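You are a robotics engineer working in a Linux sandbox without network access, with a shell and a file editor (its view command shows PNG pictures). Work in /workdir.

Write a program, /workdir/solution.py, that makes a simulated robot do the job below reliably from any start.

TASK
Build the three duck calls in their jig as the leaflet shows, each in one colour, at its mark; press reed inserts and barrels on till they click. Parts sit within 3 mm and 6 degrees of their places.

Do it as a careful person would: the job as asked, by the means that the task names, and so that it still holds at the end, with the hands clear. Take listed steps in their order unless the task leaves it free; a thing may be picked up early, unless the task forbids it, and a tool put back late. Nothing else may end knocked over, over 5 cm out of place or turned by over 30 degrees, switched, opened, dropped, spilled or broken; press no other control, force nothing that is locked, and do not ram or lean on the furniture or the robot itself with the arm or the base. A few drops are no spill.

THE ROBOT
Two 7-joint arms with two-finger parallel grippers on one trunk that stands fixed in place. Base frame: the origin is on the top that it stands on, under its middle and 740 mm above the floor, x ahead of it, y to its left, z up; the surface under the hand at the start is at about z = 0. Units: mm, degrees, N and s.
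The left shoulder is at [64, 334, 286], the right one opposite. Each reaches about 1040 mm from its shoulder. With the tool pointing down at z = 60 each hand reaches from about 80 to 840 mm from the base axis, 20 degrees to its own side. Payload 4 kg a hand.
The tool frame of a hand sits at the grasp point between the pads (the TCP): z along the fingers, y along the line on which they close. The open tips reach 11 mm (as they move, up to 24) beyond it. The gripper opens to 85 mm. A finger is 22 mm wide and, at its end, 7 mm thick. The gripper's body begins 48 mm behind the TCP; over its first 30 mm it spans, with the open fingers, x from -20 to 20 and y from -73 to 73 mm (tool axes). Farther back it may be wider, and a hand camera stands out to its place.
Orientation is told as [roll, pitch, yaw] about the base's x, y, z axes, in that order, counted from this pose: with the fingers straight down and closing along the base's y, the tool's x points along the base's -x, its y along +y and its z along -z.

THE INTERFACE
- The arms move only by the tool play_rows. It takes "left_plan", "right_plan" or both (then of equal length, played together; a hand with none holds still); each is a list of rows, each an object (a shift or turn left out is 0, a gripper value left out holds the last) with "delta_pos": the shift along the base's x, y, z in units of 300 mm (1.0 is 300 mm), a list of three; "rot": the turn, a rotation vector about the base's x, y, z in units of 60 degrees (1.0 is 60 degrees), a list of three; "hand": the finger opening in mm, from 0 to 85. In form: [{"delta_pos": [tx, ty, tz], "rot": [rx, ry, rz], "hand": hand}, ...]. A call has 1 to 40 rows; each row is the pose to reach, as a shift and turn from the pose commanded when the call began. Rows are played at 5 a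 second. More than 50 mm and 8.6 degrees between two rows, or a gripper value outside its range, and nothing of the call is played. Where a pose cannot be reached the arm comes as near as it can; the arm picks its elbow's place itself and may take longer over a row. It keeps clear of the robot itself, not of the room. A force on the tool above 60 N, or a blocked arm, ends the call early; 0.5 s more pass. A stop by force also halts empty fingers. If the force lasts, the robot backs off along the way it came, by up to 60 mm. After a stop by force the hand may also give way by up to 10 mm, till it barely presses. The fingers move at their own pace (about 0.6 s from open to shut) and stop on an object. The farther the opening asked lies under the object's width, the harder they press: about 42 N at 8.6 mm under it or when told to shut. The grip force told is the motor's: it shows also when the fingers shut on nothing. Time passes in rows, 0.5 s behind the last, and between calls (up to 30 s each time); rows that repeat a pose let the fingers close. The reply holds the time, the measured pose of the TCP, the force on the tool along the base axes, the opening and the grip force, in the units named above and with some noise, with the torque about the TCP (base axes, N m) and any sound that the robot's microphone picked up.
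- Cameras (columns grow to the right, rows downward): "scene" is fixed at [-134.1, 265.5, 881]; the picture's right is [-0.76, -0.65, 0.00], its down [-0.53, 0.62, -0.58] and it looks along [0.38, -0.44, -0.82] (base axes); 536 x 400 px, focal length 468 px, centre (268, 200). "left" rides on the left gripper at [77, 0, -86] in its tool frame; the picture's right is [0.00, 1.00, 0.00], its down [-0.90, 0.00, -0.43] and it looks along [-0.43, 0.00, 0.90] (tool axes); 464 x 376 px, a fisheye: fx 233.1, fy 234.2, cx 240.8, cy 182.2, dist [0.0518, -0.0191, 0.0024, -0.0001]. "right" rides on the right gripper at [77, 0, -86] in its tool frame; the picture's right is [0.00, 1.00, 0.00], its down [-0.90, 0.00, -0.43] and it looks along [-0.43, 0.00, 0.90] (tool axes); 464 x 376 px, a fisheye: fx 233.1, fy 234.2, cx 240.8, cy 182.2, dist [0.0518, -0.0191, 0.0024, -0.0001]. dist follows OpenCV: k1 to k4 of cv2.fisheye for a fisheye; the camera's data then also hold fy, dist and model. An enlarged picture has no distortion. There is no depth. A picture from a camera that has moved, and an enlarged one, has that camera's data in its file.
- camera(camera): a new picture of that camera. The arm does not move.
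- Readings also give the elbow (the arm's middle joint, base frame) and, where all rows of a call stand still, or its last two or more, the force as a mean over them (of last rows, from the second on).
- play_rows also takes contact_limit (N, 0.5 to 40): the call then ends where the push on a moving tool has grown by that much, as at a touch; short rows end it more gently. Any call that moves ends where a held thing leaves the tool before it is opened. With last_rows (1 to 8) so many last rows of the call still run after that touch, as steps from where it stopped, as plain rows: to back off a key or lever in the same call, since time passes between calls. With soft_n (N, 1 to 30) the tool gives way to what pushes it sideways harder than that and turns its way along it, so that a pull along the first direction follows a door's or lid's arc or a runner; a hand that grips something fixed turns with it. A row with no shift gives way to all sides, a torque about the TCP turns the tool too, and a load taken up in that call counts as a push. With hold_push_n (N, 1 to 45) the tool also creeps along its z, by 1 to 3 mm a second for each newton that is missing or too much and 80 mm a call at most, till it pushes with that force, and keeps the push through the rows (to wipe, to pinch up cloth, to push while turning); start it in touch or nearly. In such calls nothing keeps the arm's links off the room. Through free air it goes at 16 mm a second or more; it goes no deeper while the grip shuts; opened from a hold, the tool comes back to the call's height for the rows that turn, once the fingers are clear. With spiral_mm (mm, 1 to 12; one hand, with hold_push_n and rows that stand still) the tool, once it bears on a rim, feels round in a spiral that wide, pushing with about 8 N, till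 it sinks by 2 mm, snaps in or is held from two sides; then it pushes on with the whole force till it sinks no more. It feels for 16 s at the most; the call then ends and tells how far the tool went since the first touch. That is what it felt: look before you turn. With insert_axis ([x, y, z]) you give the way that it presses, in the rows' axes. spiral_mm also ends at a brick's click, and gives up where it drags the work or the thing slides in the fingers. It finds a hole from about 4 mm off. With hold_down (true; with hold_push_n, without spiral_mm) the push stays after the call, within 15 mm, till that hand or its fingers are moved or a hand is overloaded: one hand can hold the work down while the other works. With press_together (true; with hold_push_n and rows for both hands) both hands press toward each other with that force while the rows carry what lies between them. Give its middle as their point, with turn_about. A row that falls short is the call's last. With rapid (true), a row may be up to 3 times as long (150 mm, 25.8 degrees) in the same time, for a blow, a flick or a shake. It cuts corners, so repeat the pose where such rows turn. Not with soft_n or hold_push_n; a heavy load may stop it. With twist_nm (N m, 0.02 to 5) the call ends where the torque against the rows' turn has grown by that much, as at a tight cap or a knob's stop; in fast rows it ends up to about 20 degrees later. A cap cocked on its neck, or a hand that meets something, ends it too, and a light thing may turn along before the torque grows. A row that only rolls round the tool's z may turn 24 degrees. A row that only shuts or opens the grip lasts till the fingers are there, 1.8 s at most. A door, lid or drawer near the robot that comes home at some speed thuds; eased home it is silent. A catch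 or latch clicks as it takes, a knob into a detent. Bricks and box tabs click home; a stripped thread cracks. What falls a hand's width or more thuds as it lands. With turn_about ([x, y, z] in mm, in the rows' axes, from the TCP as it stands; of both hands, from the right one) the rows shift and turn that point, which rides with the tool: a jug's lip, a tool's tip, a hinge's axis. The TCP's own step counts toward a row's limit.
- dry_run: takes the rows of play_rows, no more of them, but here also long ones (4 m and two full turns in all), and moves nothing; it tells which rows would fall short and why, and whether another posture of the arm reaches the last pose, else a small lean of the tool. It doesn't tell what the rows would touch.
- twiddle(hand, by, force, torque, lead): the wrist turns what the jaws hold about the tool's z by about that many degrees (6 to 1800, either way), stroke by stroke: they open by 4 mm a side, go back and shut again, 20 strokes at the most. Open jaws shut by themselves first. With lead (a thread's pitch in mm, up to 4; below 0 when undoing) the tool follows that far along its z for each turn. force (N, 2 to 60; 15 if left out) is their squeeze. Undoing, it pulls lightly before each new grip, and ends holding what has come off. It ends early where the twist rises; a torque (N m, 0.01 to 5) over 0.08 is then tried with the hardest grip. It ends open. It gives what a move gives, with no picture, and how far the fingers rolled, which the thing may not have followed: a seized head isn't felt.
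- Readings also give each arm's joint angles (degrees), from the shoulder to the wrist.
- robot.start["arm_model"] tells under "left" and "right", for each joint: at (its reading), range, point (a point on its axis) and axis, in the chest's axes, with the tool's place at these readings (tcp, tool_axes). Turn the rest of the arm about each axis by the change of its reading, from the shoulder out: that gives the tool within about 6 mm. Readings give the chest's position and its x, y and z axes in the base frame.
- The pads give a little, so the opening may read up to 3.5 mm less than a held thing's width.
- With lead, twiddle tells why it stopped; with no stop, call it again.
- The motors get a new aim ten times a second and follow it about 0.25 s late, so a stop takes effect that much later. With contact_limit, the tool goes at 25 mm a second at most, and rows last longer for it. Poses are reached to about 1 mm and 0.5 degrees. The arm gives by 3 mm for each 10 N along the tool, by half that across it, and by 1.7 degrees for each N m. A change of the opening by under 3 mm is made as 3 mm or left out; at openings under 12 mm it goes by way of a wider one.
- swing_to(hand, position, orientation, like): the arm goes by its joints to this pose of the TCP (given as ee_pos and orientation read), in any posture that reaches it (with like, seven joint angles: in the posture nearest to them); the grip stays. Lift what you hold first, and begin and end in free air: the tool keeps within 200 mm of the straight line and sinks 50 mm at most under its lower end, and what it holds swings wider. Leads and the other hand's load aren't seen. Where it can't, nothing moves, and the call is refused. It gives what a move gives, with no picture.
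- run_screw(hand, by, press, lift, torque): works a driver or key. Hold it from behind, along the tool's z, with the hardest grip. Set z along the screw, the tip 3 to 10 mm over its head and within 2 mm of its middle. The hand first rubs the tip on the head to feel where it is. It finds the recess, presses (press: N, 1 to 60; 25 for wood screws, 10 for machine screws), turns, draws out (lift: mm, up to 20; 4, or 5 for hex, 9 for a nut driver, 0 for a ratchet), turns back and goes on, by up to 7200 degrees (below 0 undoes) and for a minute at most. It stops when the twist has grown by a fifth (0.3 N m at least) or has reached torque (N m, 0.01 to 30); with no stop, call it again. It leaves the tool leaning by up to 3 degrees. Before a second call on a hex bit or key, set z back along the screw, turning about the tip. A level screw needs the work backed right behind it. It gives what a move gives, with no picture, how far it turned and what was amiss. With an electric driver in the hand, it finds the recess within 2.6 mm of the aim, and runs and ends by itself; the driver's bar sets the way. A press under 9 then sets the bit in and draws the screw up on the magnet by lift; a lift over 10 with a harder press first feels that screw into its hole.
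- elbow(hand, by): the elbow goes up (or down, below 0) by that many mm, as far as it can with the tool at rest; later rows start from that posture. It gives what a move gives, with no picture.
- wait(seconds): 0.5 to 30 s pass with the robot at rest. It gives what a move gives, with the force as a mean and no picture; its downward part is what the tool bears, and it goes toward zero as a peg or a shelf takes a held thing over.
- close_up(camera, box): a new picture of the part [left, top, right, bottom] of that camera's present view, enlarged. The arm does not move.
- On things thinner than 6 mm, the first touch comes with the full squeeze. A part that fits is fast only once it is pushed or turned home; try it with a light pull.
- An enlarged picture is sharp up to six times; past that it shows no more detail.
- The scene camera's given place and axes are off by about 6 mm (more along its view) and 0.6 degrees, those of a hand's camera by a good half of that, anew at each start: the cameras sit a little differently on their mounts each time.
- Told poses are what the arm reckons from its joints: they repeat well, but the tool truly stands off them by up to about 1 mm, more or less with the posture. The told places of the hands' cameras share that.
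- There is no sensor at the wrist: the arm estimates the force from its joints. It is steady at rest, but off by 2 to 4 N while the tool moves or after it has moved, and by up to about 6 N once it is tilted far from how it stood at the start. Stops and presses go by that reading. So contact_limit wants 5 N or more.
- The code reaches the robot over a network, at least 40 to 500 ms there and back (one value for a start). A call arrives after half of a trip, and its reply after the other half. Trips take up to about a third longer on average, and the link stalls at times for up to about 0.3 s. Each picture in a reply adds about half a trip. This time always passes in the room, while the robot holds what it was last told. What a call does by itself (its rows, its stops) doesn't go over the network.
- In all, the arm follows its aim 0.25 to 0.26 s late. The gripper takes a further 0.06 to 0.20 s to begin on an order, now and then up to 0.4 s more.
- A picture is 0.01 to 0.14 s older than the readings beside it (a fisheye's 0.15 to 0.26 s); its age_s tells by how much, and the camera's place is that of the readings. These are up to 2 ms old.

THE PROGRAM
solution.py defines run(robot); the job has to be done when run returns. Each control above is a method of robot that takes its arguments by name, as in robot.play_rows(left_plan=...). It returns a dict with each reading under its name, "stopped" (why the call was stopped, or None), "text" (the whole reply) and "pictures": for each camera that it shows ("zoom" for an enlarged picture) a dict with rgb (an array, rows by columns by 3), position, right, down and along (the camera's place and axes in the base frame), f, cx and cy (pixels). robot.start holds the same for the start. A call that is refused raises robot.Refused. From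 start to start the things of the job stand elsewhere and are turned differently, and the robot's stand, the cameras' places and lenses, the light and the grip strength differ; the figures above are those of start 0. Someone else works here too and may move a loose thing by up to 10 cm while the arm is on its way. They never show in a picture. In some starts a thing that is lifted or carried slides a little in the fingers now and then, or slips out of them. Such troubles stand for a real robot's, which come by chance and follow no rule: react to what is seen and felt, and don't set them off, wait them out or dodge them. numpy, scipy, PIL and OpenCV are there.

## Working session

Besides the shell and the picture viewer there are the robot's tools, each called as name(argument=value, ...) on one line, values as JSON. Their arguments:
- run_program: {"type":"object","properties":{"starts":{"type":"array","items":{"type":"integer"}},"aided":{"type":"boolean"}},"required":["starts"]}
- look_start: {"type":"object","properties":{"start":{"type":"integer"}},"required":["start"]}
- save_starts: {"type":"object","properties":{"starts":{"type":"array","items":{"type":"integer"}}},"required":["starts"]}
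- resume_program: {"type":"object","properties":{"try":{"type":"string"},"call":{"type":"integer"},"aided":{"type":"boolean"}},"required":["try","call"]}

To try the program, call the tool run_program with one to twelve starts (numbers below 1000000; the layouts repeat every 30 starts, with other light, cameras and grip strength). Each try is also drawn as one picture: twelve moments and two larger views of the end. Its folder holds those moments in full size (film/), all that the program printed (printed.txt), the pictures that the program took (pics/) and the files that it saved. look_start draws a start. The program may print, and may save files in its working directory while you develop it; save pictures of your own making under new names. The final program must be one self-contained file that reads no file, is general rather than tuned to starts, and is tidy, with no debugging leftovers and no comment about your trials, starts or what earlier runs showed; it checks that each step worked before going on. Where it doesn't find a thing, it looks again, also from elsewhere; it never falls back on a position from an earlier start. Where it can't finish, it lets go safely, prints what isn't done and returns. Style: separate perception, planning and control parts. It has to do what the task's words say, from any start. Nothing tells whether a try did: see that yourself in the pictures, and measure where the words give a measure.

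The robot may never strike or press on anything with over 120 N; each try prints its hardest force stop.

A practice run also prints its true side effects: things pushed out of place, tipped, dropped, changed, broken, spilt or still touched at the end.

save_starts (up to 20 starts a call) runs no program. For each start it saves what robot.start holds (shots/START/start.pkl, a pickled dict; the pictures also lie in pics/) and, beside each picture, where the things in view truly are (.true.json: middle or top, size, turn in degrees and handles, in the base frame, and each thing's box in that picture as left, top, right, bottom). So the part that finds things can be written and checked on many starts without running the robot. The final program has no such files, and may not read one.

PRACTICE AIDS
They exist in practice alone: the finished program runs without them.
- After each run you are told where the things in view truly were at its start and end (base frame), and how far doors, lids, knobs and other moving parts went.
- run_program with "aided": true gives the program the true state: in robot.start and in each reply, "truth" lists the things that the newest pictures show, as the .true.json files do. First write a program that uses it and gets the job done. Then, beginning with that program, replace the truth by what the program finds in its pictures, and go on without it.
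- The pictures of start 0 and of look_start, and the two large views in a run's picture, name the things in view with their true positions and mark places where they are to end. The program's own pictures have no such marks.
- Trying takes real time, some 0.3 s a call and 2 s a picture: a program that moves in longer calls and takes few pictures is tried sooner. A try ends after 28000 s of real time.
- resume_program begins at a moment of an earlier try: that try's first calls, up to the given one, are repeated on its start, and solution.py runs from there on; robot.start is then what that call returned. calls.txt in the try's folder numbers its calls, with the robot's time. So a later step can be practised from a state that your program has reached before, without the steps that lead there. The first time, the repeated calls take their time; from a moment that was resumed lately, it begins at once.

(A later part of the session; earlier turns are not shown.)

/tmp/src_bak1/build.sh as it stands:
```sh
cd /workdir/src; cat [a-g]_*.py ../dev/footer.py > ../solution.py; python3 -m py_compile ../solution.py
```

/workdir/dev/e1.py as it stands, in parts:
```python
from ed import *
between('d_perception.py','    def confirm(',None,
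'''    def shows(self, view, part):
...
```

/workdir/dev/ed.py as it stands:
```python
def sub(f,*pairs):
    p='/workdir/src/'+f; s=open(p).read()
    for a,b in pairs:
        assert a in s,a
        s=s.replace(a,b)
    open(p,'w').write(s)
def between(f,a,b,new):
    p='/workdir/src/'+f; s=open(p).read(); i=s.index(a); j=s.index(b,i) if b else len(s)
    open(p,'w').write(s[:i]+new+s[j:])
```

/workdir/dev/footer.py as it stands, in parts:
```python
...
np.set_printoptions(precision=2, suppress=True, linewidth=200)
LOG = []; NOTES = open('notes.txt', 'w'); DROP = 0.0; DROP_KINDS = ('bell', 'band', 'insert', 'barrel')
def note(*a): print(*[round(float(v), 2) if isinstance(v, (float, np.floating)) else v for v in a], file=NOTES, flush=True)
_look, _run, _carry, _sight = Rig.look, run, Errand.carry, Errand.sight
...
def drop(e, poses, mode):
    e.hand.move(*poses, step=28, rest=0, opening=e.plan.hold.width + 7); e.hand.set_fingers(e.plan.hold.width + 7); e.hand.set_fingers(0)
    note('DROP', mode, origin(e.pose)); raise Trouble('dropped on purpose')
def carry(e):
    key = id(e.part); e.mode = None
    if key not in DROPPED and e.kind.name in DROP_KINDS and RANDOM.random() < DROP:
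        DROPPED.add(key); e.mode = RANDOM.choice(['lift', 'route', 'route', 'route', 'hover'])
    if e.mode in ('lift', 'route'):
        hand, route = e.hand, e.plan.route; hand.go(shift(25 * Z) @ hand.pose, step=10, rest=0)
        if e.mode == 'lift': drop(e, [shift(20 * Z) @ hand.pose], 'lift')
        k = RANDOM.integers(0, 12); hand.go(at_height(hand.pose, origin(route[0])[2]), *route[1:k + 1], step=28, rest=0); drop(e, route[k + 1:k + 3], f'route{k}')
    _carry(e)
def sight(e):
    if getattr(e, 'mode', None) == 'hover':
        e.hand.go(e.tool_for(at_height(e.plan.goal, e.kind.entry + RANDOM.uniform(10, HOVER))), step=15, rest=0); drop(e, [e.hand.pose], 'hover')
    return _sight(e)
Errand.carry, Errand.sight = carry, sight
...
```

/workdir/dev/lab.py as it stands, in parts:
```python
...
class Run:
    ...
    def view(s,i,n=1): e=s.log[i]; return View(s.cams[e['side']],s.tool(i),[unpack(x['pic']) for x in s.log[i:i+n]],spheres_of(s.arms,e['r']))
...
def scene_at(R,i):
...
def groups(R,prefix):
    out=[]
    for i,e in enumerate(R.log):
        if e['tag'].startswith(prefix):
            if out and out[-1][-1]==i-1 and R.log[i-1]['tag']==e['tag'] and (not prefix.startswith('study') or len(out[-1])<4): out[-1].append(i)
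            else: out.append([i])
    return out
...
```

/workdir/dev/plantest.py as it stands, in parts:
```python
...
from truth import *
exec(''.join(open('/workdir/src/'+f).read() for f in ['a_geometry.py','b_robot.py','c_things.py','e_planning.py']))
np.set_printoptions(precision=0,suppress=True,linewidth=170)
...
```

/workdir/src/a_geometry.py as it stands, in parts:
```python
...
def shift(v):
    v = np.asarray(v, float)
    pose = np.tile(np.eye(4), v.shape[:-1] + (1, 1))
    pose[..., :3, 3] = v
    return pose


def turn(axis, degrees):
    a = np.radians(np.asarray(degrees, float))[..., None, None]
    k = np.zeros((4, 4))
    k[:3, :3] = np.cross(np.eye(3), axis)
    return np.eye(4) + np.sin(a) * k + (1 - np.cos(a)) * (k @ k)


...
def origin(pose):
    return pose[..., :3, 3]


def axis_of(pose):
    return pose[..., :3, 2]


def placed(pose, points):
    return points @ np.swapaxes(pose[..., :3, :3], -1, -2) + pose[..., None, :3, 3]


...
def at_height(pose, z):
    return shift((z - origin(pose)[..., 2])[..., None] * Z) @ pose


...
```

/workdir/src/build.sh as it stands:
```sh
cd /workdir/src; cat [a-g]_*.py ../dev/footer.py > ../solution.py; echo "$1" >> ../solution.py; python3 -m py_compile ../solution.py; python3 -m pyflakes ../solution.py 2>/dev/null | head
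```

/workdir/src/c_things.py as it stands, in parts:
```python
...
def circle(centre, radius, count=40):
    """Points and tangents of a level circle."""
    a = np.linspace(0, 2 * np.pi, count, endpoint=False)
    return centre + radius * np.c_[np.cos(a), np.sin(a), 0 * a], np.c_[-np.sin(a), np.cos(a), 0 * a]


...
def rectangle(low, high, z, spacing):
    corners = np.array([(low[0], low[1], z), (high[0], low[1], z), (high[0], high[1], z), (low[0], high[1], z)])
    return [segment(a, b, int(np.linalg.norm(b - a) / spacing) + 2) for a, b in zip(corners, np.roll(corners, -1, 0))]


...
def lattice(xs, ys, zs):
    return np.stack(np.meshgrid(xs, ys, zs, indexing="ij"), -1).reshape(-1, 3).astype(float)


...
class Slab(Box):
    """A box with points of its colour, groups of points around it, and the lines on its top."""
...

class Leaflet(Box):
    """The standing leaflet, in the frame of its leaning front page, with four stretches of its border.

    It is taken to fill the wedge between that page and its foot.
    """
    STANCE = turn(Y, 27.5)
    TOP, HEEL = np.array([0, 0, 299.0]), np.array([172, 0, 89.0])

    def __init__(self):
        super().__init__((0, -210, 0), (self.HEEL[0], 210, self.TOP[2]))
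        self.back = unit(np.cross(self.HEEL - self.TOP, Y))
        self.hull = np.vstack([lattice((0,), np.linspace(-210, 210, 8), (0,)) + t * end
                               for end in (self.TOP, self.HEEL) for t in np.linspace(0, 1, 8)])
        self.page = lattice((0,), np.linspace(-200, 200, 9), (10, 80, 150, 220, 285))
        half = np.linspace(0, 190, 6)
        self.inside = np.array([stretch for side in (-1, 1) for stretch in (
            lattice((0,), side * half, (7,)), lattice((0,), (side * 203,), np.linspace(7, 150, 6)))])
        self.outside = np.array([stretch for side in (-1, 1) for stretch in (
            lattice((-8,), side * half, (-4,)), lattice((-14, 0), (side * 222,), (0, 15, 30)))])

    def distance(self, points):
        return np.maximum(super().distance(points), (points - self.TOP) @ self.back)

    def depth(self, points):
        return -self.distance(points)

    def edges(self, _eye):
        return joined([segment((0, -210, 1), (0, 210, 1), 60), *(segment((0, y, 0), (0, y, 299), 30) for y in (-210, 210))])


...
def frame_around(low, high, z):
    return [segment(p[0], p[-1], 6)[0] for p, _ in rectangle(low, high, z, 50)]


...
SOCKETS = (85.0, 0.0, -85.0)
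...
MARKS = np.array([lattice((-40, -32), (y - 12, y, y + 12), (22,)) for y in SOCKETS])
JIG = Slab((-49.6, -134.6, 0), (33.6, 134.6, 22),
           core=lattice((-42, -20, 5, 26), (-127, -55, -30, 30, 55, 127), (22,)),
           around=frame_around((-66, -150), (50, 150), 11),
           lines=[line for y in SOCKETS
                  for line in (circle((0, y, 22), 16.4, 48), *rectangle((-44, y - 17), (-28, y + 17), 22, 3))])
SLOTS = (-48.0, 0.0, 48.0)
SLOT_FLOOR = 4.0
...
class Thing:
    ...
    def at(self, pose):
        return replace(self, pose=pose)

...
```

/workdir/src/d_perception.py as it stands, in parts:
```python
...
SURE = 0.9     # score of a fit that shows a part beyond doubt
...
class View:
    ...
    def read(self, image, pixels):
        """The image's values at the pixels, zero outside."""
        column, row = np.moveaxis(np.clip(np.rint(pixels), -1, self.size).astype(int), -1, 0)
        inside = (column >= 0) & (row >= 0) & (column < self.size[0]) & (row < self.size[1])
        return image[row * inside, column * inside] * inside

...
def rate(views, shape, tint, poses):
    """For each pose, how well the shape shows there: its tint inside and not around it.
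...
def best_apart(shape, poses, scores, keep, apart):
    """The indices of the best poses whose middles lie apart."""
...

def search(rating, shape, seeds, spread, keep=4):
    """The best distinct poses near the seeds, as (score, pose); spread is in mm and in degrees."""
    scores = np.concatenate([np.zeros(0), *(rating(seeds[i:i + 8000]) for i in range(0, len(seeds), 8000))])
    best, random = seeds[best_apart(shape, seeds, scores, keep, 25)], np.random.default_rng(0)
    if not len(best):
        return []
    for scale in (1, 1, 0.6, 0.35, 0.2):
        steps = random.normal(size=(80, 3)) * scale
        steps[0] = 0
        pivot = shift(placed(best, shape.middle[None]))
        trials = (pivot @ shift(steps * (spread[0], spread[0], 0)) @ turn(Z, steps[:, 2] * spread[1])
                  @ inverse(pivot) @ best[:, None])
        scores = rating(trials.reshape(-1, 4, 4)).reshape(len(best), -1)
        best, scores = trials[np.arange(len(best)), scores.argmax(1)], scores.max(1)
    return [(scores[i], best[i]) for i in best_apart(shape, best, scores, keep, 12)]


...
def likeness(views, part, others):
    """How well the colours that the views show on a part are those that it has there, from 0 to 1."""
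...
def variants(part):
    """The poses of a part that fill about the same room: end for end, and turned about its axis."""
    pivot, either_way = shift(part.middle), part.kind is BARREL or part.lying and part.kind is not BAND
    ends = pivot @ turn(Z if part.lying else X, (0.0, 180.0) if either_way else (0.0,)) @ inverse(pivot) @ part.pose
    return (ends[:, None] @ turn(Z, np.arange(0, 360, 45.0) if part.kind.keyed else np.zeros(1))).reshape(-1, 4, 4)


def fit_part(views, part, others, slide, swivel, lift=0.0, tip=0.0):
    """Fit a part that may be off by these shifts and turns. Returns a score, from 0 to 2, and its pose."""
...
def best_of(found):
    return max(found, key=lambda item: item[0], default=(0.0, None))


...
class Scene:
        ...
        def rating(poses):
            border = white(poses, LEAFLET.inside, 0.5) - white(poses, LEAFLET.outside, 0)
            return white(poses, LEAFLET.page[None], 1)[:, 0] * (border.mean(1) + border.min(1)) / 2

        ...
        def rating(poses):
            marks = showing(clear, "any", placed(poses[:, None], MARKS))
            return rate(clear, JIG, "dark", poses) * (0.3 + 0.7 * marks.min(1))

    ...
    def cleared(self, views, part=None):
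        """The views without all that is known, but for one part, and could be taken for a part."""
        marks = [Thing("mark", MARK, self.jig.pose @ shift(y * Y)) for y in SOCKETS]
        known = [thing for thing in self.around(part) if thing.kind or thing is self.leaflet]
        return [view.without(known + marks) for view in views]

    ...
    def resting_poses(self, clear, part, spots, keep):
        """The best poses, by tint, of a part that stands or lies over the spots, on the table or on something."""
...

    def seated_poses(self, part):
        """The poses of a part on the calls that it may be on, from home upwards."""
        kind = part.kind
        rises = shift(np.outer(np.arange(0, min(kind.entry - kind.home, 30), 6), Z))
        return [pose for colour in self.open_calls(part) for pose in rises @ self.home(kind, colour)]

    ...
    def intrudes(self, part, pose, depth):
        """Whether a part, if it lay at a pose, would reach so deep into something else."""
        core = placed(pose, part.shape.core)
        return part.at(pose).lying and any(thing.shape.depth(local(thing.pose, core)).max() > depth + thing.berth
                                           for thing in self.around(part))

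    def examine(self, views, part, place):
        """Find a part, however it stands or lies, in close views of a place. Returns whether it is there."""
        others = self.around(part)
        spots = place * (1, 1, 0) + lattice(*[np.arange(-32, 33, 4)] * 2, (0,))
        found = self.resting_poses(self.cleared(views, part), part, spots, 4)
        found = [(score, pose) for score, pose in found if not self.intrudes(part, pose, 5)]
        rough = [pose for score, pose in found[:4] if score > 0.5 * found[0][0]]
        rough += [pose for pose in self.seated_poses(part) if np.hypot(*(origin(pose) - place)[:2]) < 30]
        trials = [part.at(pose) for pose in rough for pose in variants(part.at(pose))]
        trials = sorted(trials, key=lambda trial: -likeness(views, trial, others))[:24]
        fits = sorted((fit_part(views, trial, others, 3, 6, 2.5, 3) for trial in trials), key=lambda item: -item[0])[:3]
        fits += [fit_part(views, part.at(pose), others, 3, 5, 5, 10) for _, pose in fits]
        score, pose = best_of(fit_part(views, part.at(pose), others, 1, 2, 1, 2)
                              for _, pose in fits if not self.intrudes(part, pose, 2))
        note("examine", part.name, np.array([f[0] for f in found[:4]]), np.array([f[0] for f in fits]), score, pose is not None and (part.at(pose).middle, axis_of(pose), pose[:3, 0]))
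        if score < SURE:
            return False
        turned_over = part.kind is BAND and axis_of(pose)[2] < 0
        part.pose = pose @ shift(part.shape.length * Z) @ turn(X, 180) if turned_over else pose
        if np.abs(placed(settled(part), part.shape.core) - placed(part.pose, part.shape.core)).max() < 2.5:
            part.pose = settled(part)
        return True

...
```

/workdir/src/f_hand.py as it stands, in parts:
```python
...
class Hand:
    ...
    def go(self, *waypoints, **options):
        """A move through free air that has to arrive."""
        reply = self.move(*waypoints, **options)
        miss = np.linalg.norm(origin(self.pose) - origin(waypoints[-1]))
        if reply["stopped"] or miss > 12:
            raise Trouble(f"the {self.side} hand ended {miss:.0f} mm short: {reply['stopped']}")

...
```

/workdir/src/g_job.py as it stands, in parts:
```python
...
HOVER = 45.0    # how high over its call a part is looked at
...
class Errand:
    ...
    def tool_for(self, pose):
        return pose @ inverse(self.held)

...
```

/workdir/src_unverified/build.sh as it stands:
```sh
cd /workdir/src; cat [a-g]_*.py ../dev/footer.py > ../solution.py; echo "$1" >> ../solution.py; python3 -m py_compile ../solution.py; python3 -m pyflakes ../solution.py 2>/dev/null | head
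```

```bash
cd /workdir; cat > dev/e60.py <<'E'
from ed import *
sub('c_things.py',
('''class Leaflet(Box):''','''class Jig(Slab):
    """A board with three sockets, each behind its colour mark."""
    SOCKET_RADIUS, SOCKET_FLOOR = 16.4, 8.0

    def __init__(self):
        super().__init__((-49.6, -134.6, 0), (33.6, 134.6, 22),
                         core=lattice((-42, -20, 5, 26), (-127, -55, -30, 30, 55, 127), (22,)),
                         around=frame_around((-66, -150), (50, 150), 11),
                         lines=[line for y in SOCKETS for line in (circle((0, y, 22), self.SOCKET_RADIUS, 48),
                                                                   *rectangle((-44, y - 17), (-28, y + 17), 22, 3))])

    def depth(self, points):
        aside = np.hypot(points[..., 0], np.abs(points[..., 1, None] - SOCKETS).min(-1))
        return np.minimum(super().depth(points), np.maximum(aside - self.SOCKET_RADIUS, self.SOCKET_FLOOR - points[..., 2]))


class Leaflet(Box):'''),
('''JIG = Slab((-49.6, -134.6, 0), (33.6, 134.6, 22),
           core=lattice((-42, -20, 5, 26), (-127, -55, -30, 30, 55, 127), (22,)),
           around=frame_around((-66, -150), (50, 150), 11),
           lines=[line for y in SOCKETS
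                  for line in (circle((0, y, 22), 16.4, 48), *rectangle((-44, y - 17), (-28, y + 17), 22, 3))])
''','''JIG = Jig()
'''))
sub('d_perception.py',
('''    def seated_poses(self, part):''','''    def leaning_poses(self, clear, part, place):
        """The best poses, by tint, of a part that leans on something near a place."""
        shape = part.shape
        middles = place * (1, 1, 0) + lattice(*[np.arange(-9, 10, 4.5)] * 2, np.arange(shape.radius, 60, 6))
        attitudes = turn(Z, np.arange(0, 360, 15.0))[:, None] @ turn(Y, np.arange(15, 166, 15.0)) @ shift(-shape.middle)
        poses = (shift(middles)[:, None, None] @ attitudes).reshape(-1, 4, 4)
        lowest = placed(poses, shape.core)[..., 2].min(1)
        poses = poses[(lowest > 0) & (lowest < 30)]
        scores = in_batches(lambda poses: rate(clear, shape, part.colour, poses), poses)
        rising = axis_of(poses)[:, 2] > 0
        return [pose for half in (rising, ~rising) for pose in poses[half][np.argsort(-scores[half])[:3]]]

    def seated_poses(self, part):'''),
('''def search(rating, shape, seeds, spread, keep=4):''','''def in_batches(rating, poses):
    return np.concatenate([np.zeros(0), *(rating(poses[i:i + 8000]) for i in range(0, len(poses), 8000))])


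def search(rating, shape, seeds, spread, keep=4):'''),
('''    scores = np.concatenate([np.zeros(0), *(rating(seeds[i:i + 8000]) for i in range(0, len(seeds), 8000))])
    best, random = seeds[best_apart(shape, seeds, scores, keep, 25)], np.random.default_rng(0)
''','''    best, random = seeds[best_apart(shape, seeds, in_batches(rating, seeds), keep, 25)], np.random.default_rng(0)
'''))
s=open('/workdir/src/d_perception.py').read()
a=s.index('    def examine(self, views, part, place):'); b=s.index('        if score < SURE:\n            return False')
s=s[:a]+'''    def best_fit(self, views, part, rough):
        """The score and the pose of the best fit of a part that begins at one of some rough poses."""
        others = self.around(part)
        trials = [part.at(pose) for pose in rough for pose in variants(part.at(pose))]
        trials = sorted(trials, key=lambda trial: -likeness(views, trial, others))[:24]
        fits = sorted((fit_part(views, trial, others, 3, 6, 2.5, 3) for trial in trials), key=lambda item: -item[0])[:3]
        fits += [fit_part(views, part.at(pose), others, 3, 5, 5, 10) for _, pose in fits]
        note("  fits", np.array([f[0] for f in fits]))
        return best_of(fit_part(views, part.at(pose), others, 1, 2, 1, 2) for _, pose in fits if not self.intrudes(part, pose, 2))

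    def examine(self, views, part, place):
        """Find a part, however it stands, lies or leans, in close views of a place. Returns whether it is there."""
        clear, spots = self.cleared(views, part), place * (1, 1, 0) + lattice(*[np.arange(-32, 33, 4)] * 2, (0,))
        found = self.resting_poses(clear, part, spots, 4)
        free = [(score, pose) for score, pose in found if not self.intrudes(part, pose, 5)]
        rough = [pose for score, pose in free[:4] if score > 0.5 * free[0][0]]
        rough += [pose for pose in self.seated_poses(part) if np.hypot(*(origin(pose) - place)[:2]) < 30]
        score, pose = self.best_fit(views, part, rough)
        if score < SURE and best_of(found)[0] > 0.25:
            score, pose = self.best_fit(views, part, self.leaning_poses(clear, part, part.at(found[0][1]).middle))
        note("examine", part.name, np.array([f[0] for f in found[:4]]), score, pose is not None and (part.at(pose).middle, axis_of(pose), pose[:3, 0]))
'''+s[b:]
open('/workdir/src/d_perception.py','w').write(s)
s=open('/workdir/dev/footer.py').read()
s=s.replace("DROP = 0.0;","DROP = 0.0; MODES = ['lift', 'route', 'route', 'route', 'hover'];").replace("RANDOM.choice(['lift', 'route', 'route', 'route', 'hover'])","RANDOM.choice(MODES)")
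s=s.replace("    return _sight(e)","""    if getattr(e, 'mode', None) == 'near':
        a = RANDOM.uniform(0, 2 * np.pi); d = np.array([np.cos(a), np.sin(a), 0]); r = RANDOM.uniform(8, 50)
        T = shift(r * d) @ e.tool_for(at_height(e.plan.goal, e.kind.entry + RANDOM.uniform(15, HOVER)))
        e.hand.go(at_height(T, origin(e.hand.pose)[2]), T, step=15, rest=0); drop(e, [shift(6 * Z) @ e.hand.pose], 'near')
    return _sight(e)""")
open('/workdir/dev/footer.py','w').write(s)
E
cd dev; python3 e60.py; cat > t51.py <<'E'
from lab import *
R=Run('043_start117')
G=groups(R,'study'); ims=[]
for g in G[:10:3]:
    S=scene_at(R,g[0]); part=[p for p in S.parts if p.name=='orange bell'][0]; part.pose=None
    views=[R.view(i) for i in g]; t=time.time()
    print(S.examine(views,part,np.array([342,153,37.])), time.time()-t)
    t=time.time(); L=S.leaning_poses(S.cleared(views,part),part,np.array([342,153,37.])); print(time.time()-t,[(part.at(p).middle,axis_of(p)) for p in L[::3]])
    sc,p=S.best_fit(views,part,L); print(sc,part.at(p).middle,axis_of(p),time.time()-t)
E
python3 t51.py
```

```text
  fits [1.22 0.65 0.63 1.26 0.67 0.45]
examine orange bell [0.82 0.62 0.47 0.43] 1.28 (array([341.54, 150.8 ,  35.86]), array([-0.59, -0.76,  0.27]), array([-0.17, -0.22, -0.96]))
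True 4.891797065734863
1.000396966934204 [(array([342., 153.,  34.]), array([-0.71, -0.71,  0.  ])), (array([342., 153.,  40.]), array([ 0.61,  0.61, -0.5 ]))]
  fits [1.21 0.85 0.79 1.26 1.24 1.27]
1.2779741081454608 [341.53 150.81  35.86] [-0.59 -0.76  0.27] 6.400181770324707
  fits [1.07 0.52 0.46 1.11 0.53 0.46]
examine orange bell [0.57 0.45 0.4  0.35] 1.12 (array([342.11, 150.83,  36.2 ]), array([-0.59, -0.76,  0.26]), array([-0.14, -0.22, -0.96]))
True 4.554189920425415
0.9637467861175537 [(array([342., 153.,  28.]), array([0.5 , 0.87, 0.  ])), (array([342., 153.,  40.]), array([ 0.48,  0.84, -0.26]))]
  fits [1.1  0.83 0.66 1.13 1.09 1.13]
1.1363616057043817 [342.16 150.86  36.3 ] [-0.6  -0.76  0.26] 6.5295233726501465
  fits [0.82 0.62 0.57 1.11 0.64 0.48]
examine orange bell [0.7  0.47 0.42 0.41] 1.09 (array([342.04, 150.64,  35.33]), array([-0.6 , -0.75,  0.27]), array([-0.18, -0.21, -0.96]))
True 4.6326210498809814
0.9872586727142334 [(array([342., 153.,  34.]), array([-0.71, -0.71,  0.  ])), (array([342., 153.,  40.]), array([ 0.68,  0.68, -0.26]))]
  fits [1.1  0.82 0.8  1.11 0.78 1.13]
1.1181130049192822 [342.03 150.68  35.44] [-0.6  -0.76  0.27] 6.283734560012817
  fits [1.09 0.58 0.52 1.12 0.61 0.58]
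examine orange bell [0.63 0.49 0.41 0.37] 1.14 (array([341.96, 150.61,  35.53]), array([-0.6 , -0.76,  0.27]), array([-0.17, -0.21, -0.96]))
True 4.2531938552856445
1.0610618591308594 [(array([342., 153.,  46.]), array([0.48, 0.84, 0.26])), (array([337.5, 148.5,  40. ]), array([-0.35, -0.61, -0.71]))]
  fits [1.13 0.85 0.69 1.14 1.13 1.14]
1.1425221892019266 [341.96 150.61  35.51] [-0.6  -0.76  0.27] 6.468606233596802
```

```bash
cd /workdir; grep -nE " (29[0-9]|30[0-9]|31[0-9])\.[0-9] s" runs/043_start117/calls.txt; python3 dev/mkresume.py 043_start117 115; tail -c 300 solution.py
```

```text
137:137 290.8 s play_rows
138:138 292.5 s play_rows
139:139 293.9 s play_rows
140:140 297.7 s play_rows
141:141 299.5 s play_rows
142:142 301.6 s play_rows
143:143 303.0 s play_rows
144:144 305.3 s swing_to
145:145 307.7 s swing_to
146:146 309.4 s play_rows
147:147 309.6 s close_up
148:148 310.0 s close_up
149:149 310.3 s close_up
150:150 310.7 s close_up
151:151 311.1 s close_up
152:152 311.4 s close_up
153:153 319.2 s swing_to
d)
    J.rig.park(); print({c: len(v) for c, v in S.calls.items()})
def run(robot):
    global RANDOM
    RANDOM = np.random.default_rng(1)
    try: _run(robot)
    except Exception: note(traceback.format_exc()); print(traceback.format_exc()[-200:])
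    pickle.dump((ST, LOG), open('log.pkl', 'wb'))
```

resume_program(try="043_start117", call=142)

```text
start 117: the program ran to its end; ended at 1443 s after 605 calls; force stops 0; side effects: none; picture: runs/044_start117/film.png
truly, at the start (base frame, mm): orange call bell middle [452.0, 415.0, 37.0], turned 141.0 degrees; brass band middle [218.0, 41.0, 7.0], turned 121.0 degrees; green call bell middle [439.0, 532.0, 37.0], turned -33.0 degrees; brass band middle [119.0, -216.0, 7.0], turned -127.0 degrees; white call bell middle [96.0, 217.0, 37.0], turned -168.0 degrees; brass band middle [332.0, -259.0, 7.0], turned -67.0 degrees; orange reed insert middle [355.0, 269.0, 39.0], turned -79.0 degrees; orange call barrel middle [375.0, -145.0, 16.0], turned -62.0 degrees; green reed insert middle [346.0, 316.0, 39.0], turned -79.0 degrees; green call barrel middle [198.0, -196.0, 16.0], turned -125.0 degrees; white reed insert middle [337.0, 363.0, 39.0], turned -79.0 degrees; white call barrel middle [500.0, 39.0, 16.0], turned -136.0 degrees; reed block middle [346.0, 316.0, 10.0], turned -79.0 degrees; duck call set leaflet middle [660.0, 64.0, 133.0], turned -90.0 degrees
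truly, at the end (base frame, mm): orange call bell middle [357.0, 170.0, 45.0], turned 56.0 degrees; brass band middle [357.0, 170.0, 63.0], turned 120.0 degrees; green call bell middle [358.0, 85.0, 45.0], turned -34.0 degrees; brass band middle [359.0, 0.0, 63.0], turned -128.0 degrees; white call bell middle [358.0, 0.0, 45.0], turned -168.0 degrees; brass band middle [358.0, 85.0, 63.0], turned -72.0 degrees; orange reed insert middle [357.0, 170.0, 95.0], turned -89.0 degrees; orange call barrel middle [357.0, 171.0, 105.0], turned -180.0 degrees; green reed insert middle [358.0, 85.0, 95.0], turned -89.0 degrees; green call barrel middle [358.0, 85.0, 105.0], turned -137.0 degrees; white reed insert middle [358.0, 0.0, 95.0], turned -91.0 degrees; white call barrel middle [358.0, 0.0, 105.0], turned -150.0 degrees
{'orange': 4, 'green': 4, 'white': 4}
```

```bash
cd /workdir; sh src/build.sh "DROP=0.6; MODES=['near']"
```

```text
(no output)
```

run_program(starts=[126,127,128,129,130,131])

```text
start 126: the program ran to its end; ended at 3772 s after 1977 calls; force stops 0; side effects: none; picture: runs/045_start126/film.png
truly, at the start (base frame, mm): orange call bell middle [444.0, 264.0, 37.0], turned 19.0 degrees; brass band middle [268.0, -233.0, 7.0], turned 180.0 degrees; green call bell middle [393.0, 186.0, 37.0], turned 27.0 degrees; brass band middle [428.0, -332.0, 7.0], turned 146.0 degrees; white call bell middle [227.0, 223.0, 37.0], turned -48.0 degrees; brass band middle [135.0, -187.0, 7.0], turned 178.0 degrees; orange reed insert middle [237.0, 320.0, 39.0], turned -116.0 degrees; orange call barrel middle [451.0, 35.0, 16.0], turned 63.0 degrees; green reed insert middle [258.0, 363.0, 39.0], turned -116.0 degrees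; green call barrel middle [164.0, -56.0, 16.0], turned 88.0 degrees; white reed insert middle [279.0, 406.0, 39.0], turned -116.0 degrees; white call barrel middle [136.0, 136.0, 16.0], turned -57.0 degrees; duck call set leaflet middle [607.0, 27.0, 133.0], turned -93.0 degrees; reed block middle [258.0, 363.0, 10.0], turned -116.0 degrees
truly, at the end (base frame, mm): orange call bell middle [308.0, 170.0, 45.0], turned 6.0 degrees; brass band middle [307.0, 85.0, 63.0], turned 171.0 degrees; green call bell middle [307.0, 85.0, 45.0], turned 26.0 degrees; brass band middle [308.0, 1.0, 63.0], turned 75.0 degrees; white call bell middle [308.0, 0.0, 45.0], turned -94.0 degrees; brass band middle [308.0, 169.0, 63.0], turned 176.0 degrees; orange reed insert middle [308.0, 170.0, 95.0], turned -90.0 degrees; orange call barrel middle [308.0, 170.0, 105.0], turned 135.0 degrees; green reed insert middle [307.0, 85.0, 95.0], turned -90.0 degrees; green call barrel middle [308.0, 85.0, 105.0], turned -109.0 degrees; white reed insert middle [308.0, 0.0, 95.0], turned -90.0 degrees; white call barrel middle [308.0, 0.0, 105.0], turned -60.0 degrees
orange call: dropped on purpose
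white call: dropped on purpose
white call: the right hand ended 1 mm short: stopped in row 29 (right hand): the held thing left the tool; the commanded pose is now the measured one
orange call: the left hand ended 403 mm short: stopped in row 1 (left hand): the held thing left the tool; the commanded pose is now the measured one
white call: dropped on purpose
orange call: dropped on purpose
green call: dropped on purpose
white call: dropped on purpose

start 127: the program ran to its end; ended at 4695 s after 2452 calls; force stops 0; side effects: none; picture: runs/045_start127/film.png
truly, at the start (base frame, mm): orange call bell middle [378.0, 264.0, 37.0], turned -165.0 degrees; brass band middle [136.0, 140.0, 7.0], turned 7.0 degrees; green call bell middle [183.0, 503.0, 37.0], turned -132.0 degrees; brass band middle [401.0, 71.0, 7.0], turned 134.0 degrees; white call bell middle [276.0, 388.0, 37.0], turned 54.0 degrees; brass band middle [434.0, -252.0, 7.0], turned 66.0 degrees; orange reed insert middle [370.0, 347.0, 39.0], turned -94.0 degrees; orange call barrel middle [328.0, -140.0, 16.0], turned 115.0 degrees; green reed insert middle [373.0, 395.0, 39.0], turned -94.0 degrees; green call barrel middle [44.0, -191.0, 16.0], turned 110.0 degrees; white reed insert middle [376.0, 443.0, 39.0], turned -94.0 degrees; white call barrel middle [122.0, -47.0, 16.0], turned 92.0 degrees; reed block middle [373.0, 395.0, 10.0], turned -94.0 degrees; duck call set leaflet middle [586.0, 119.0, 133.0], turned -91.0 degrees
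truly, at the end (base frame, mm): orange call bell middle [309.0, 220.0, 45.0], turned -175.0 degrees; brass band middle [308.0, 51.0, 63.0], turned -44.0 degrees; green call bell middle [309.0, 136.0, 45.0], turned 167.0 degrees; brass band middle [309.0, 136.0, 63.0], turned 149.0 degrees; white call bell middle [308.0, 50.0, 45.0], turned 58.0 degrees; brass band middle [309.0, 220.0, 63.0], turned 53.0 degrees; orange reed insert middle [309.0, 220.0, 95.0], turned -90.0 degrees; orange call barrel middle [309.0, 221.0, 105.0], turned 59.0 degrees; green reed insert middle [309.0, 136.0, 95.0], turned -91.0 degrees; green call barrel middle [308.0, 136.0, 105.0], turned -135.0 degrees; white reed insert middle [308.0, 50.0, 95.0], turned -90.0 degrees; white call barrel middle [308.0, 50.0, 105.0], turned -49.0 degrees
orange call: dropped on purpose
green call: dropped on purpose
white call: dropped on purpose
orange call: dropped on purpose
orange call: dropped on purpose
orange call: dropped on purpose
orange call: the fingers met something on the way to the brass band
green call: dropped on purpose
white call: dropped on purpose

start 128: the program ran to its end; ended at 5291 s after 2527 calls; force stops 0; side effects: none; picture: runs/045_start128/film.png
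truly, at the start (base frame, mm): orange call bell middle [148.0, 285.0, 37.0], turned -43.0 degrees; brass band middle [451.0, -55.0, 7.0], turned 61.0 degrees; green call bell middle [522.0, -19.0, 37.0], turned 101.0 degrees; brass band middle [270.0, -143.0, 7.0], turned 162.0 degrees; white call bell middle [269.0, 79.0, 37.0], turned -66.0 degrees; brass band middle [155.0, -173.0, 7.0], turned 108.0 degrees; orange reed insert middle [332.0, 183.0, 39.0], turned -116.0 degrees; orange call barrel middle [319.0, -248.0, 16.0], turned -64.0 degrees; green reed insert middle [353.0, 226.0, 39.0], turned -116.0 degrees; green call barrel middle [224.0, -57.0, 16.0], turned -178.0 degrees; white reed insert middle [374.0, 270.0, 39.0], turned -116.0 degrees; white call barrel middle [492.0, -261.0, 16.0], turned 72.0 degrees; duck call set leaflet middle [659.0, -88.0, 133.0], turned -90.0 degrees; reed block middle [353.0, 226.0, 10.0], turned -116.0 degrees
truly, at the end (base frame, mm): orange call bell middle [357.0, 21.0, 45.0], turned -37.0 degrees; brass band middle [357.0, 21.0, 63.0], turned 150.0 degrees; green call bell middle [358.0, -65.0, 45.0], turned 107.0 degrees; brass band middle [358.0, -150.0, 63.0], turned 63.0 degrees; white call bell middle [358.0, -150.0, 45.0], turned 66.0 degrees; brass band middle [359.0, -65.0, 63.0], turned 93.0 degrees; orange reed insert middle [357.0, 21.0, 95.0], turned -89.0 degrees; orange call barrel middle [358.0, 20.0, 105.0], turned 177.0 degrees; green reed insert middle [358.0, -65.0, 95.0], turned -92.0 degrees; green call barrel middle [358.0, -64.0, 105.0], turned 135.0 degrees; white reed insert middle [358.0, -150.0, 95.0], turned -90.0 degrees; white call barrel middle [357.0, -150.0, 105.0], turned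 -119.0 degrees
orange call: dropped on purpose
green call: dropped on purpose
white call: dropped on purpose
white call: the right hand ended 0 mm short: stopped in row 3 (right hand): the held thing left the tool; the commanded pose is now the measured one
orange call: dropped on purpose
green call: dropped on purpose
green call: dropped on purpose
white call: the right hand ended 81 mm short: stopped in row 14 (right hand): the held thing left the tool; the commanded pose is now the measured one
orange call: dropped on purpose
green call: dropped on purpose
green call: dropped on purpose
green call: the left hand ended 243 mm short: stopped in row 5 (left hand): the held thing left the tool; the commanded pose is now the measured one
green call: the left hand ended 100 mm short: stopped in row 18 (left hand): the held thing left the tool; the commanded pose is now the measured one
white call: the left hand ended 186 mm short: stopped in row 5 (left hand): the held thing left the tool; the commanded pose is now the measured one

start 129: the program ran to its end; ended at 10871 s after 5050 calls; force stops 0; side effects: none; picture: runs/045_start129/film.png
truly, at the start (base frame, mm): orange call bell middle [464.0, 316.0, 37.0], turned -172.0 degrees; brass band middle [292.0, -400.0, 7.0], turned -24.0 degrees; green call bell middle [190.0, 87.0, 37.0], turned 151.0 degrees; brass band middle [163.0, -358.0, 7.0], turned 46.0 degrees; white call bell middle [241.0, 400.0, 37.0], turned 29.0 degrees; brass band middle [417.0, -386.0, 7.0], turned -115.0 degrees; orange reed insert middle [346.0, 212.0, 39.0], turned -81.0 degrees; orange call barrel middle [543.0, -186.0, 16.0], turned 132.0 degrees; green reed insert middle [338.0, 259.0, 39.0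], turned -81.0 degrees; green call barrel middle [289.0, -248.0, 16.0], turned 104.0 degrees; white reed insert middle [331.0, 307.0, 39.0], turned -81.0 degrees; white call barrel middle [554.0, -366.0, 16.0], turned 13.0 degrees; duck call set leaflet middle [629.0, 100.0, 133.0], turned -98.0 degrees; reed block middle [338.0, 259.0, 10.0], turned -81.0 degrees
truly, at the end (base frame, mm): orange call bell middle [358.0, 70.0, 45.0], turned -155.0 degrees; brass band middle [359.0, -101.0, 63.0], turned -26.0 degrees; green call bell middle [358.0, -14.0, 45.0], turned 151.0 degrees; brass band middle [358.0, -14.0, 63.0], turned 56.0 degrees; white call bell middle [359.0, -101.0, 45.0], turned 34.0 degrees; brass band middle [358.0, 69.0, 63.0], turned -112.0 degrees; orange reed insert middle [358.0, 70.0, 95.0], turned -90.0 degrees; orange call barrel middle [358.0, 70.0, 105.0], turned -60.0 degrees; green reed insert middle [387.0, -90.0, 30.0], turned -118.0 degrees; green call barrel middle [289.0, -248.0, 16.0], turned 104.0 degrees; white reed insert middle [359.0, -101.0, 95.0], turned -91.0 degrees; white call barrel middle [359.0, -101.0, 105.0], turned -44.0 degrees
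orange call: dropped on purpose
white call: dropped on purpose
green call: dropped on purpose
white call: the brass band isn't where it was
white call: the brass band isn't between the fingers
white call: the brass band isn't between the fingers
white call: the brass band isn't where it was
white call: the brass band isn't between the fingers
white call: the brass band isn't between the fingers
white call: the brass band isn't between the fingers
white call: the brass band isn't where it was
white call: the brass band isn't between the fingers
white call: dropped on purpose
orange call: dropped on purpose
green call: dropped on purpose
white call: dropped on purpose
green call: the green insert isn't under the fingertips
green call: the green insert isn't under the fingertips
green call: the green insert isn't under the fingertips
white call: dropped on purpose
Not done: the green call lacks its insert, barrel.

start 130: the program ran to its end; ended at 3787 s after 1780 calls; force stops 0; side effects: none; picture: runs/045_start130/film.png
truly, at the start (base frame, mm): orange call bell middle [103.0, 209.0, 37.0], turned -26.0 degrees; brass band middle [226.0, -75.0, 7.0], turned 124.0 degrees; green call bell middle [450.0, 299.0, 37.0], turned 38.0 degrees; brass band middle [309.0, -72.0, 7.0], turned 17.0 degrees; white call bell middle [75.0, 423.0, 37.0], turned -32.0 degrees; brass band middle [302.0, -165.0, 7.0], turned 124.0 degrees; orange reed insert middle [333.0, 322.0, 39.0], turned -115.0 degrees; orange call barrel middle [390.0, -280.0, 16.0], turned 135.0 degrees; green reed insert middle [353.0, 365.0, 39.0], turned -115.0 degrees; green call barrel middle [95.0, -218.0, 16.0], turned -30.0 degrees; white reed insert middle [374.0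, 409.0, 39.0], turned -115.0 degrees; white call barrel middle [418.0, 47.0, 16.0], turned 32.0 degrees; reed block middle [353.0, 365.0, 10.0], turned -115.0 degrees; duck call set leaflet middle [607.0, 144.0, 133.0], turned -92.0 degrees
truly, at the end (base frame, mm): orange call bell middle [308.0, 220.0, 45.0], turned -71.0 degrees; green call bell middle [308.0, 136.0, 45.0], turned 30.0 degrees; brass band middle [308.0, 136.0, 63.0], turned -121.0 degrees; white call bell middle [308.0, 49.0, 45.0], turned -20.0 degrees; brass band middle [309.0, 50.0, 63.0], turned -175.0 degrees; orange reed insert middle [308.0, 220.0, 95.0], turned -90.0 degrees; orange call barrel middle [308.0, 220.0, 105.0], turned -61.0 degrees; green reed insert middle [308.0, 136.0, 95.0], turned -87.0 degrees; green call barrel middle [308.0, 136.0, 105.0], turned -165.0 degrees; white reed insert middle [308.0, 49.0, 95.0], turned -89.0 degrees; white call barrel middle [308.0, 49.0, 105.0], turned -150.0 degrees
orange call: dropped on purpose
green call: the left hand ended 1 mm short: stopped in row 16 (left hand): the held thing left the tool; the commanded pose is now the measured one
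orange call: dropped on purpose
orange call: dropped on purpose
white call: dropped on purpose
white call: dropped on purpose
orange call: dropped on purpose

start 131: the program ran to its end; ended at 4430 s after 2127 calls; force stops 0; side effects: none; picture: runs/045_start131/film.png
truly, at the start (base frame, mm): orange call bell middle [533.0, 186.0, 37.0], turned -139.0 degrees; brass band middle [436.0, -166.0, 7.0], turned 101.0 degrees; green call bell middle [159.0, -25.0, 37.0], turned 167.0 degrees; brass band middle [361.0, -373.0, 7.0], turned -140.0 degrees; white call bell middle [298.0, 318.0, 37.0], turned -110.0 degrees; brass band middle [456.0, -316.0, 7.0], turned -121.0 degrees; orange reed insert middle [443.0, 131.0, 39.0], turned -60.0 degrees; orange call barrel middle [504.0, -190.0, 16.0], turned 45.0 degrees; green reed insert middle [420.0, 173.0, 39.0], turned -60.0 degrees; green call barrel middle [266.0, -120.0, 16.0], turned 122.0 degrees; white reed insert middle [396.0, 215.0, 39.0], turned -60.0 degrees; white call barrel middle [521.0, -88.0, 16.0], turned -169.0 degrees; reed block middle [420.0, 173.0, 10.0], turned -60.0 degrees; duck call set leaflet middle [666.0, -76.0, 133.0], turned -90.0 degrees
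truly, at the end (base frame, mm): orange call bell middle [359.0, 19.0, 45.0], turned -139.0 degrees; brass band middle [359.0, 20.0, 63.0], turned 102.0 degrees; green call bell middle [358.0, -65.0, 45.0], turned 174.0 degrees; brass band middle [359.0, -66.0, 63.0], turned 160.0 degrees; white call bell middle [357.0, -149.0, 45.0], turned 18.0 degrees; brass band middle [357.0, -150.0, 63.0], turned -64.0 degrees; orange reed insert middle [359.0, 19.0, 95.0], turned -90.0 degrees; orange call barrel middle [359.0, 20.0, 105.0], turned 165.0 degrees; green reed insert middle [358.0, -65.0, 95.0], turned -91.0 degrees; green call barrel middle [358.0, -65.0, 105.0], turned -162.0 degrees; white reed insert middle [357.0, -149.0, 95.0], turned -89.0 degrees; white call barrel middle [357.0, -149.0, 105.0], turned 114.0 degrees
green call: dropped on purpose
white call: the right hand ended 254 mm short: stopped in row 16 (right hand): the held thing left the tool; the commanded pose is now the measured one
white call: the right hand ended 135 mm short: stopped in row 7 (right hand): the held thing left the tool; the commanded pose is now the measured one
green call: the brass band isn't between the fingers
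white call: dropped on purpose
green call: dropped on purpose
white call: dropped on purpose
green call: dropped on purpose
green call: the left hand ended 450 mm short: stopped in row 6 (left hand): the held thing left the tool; the commanded pose is now the measured one
white call: dropped on purpose
```

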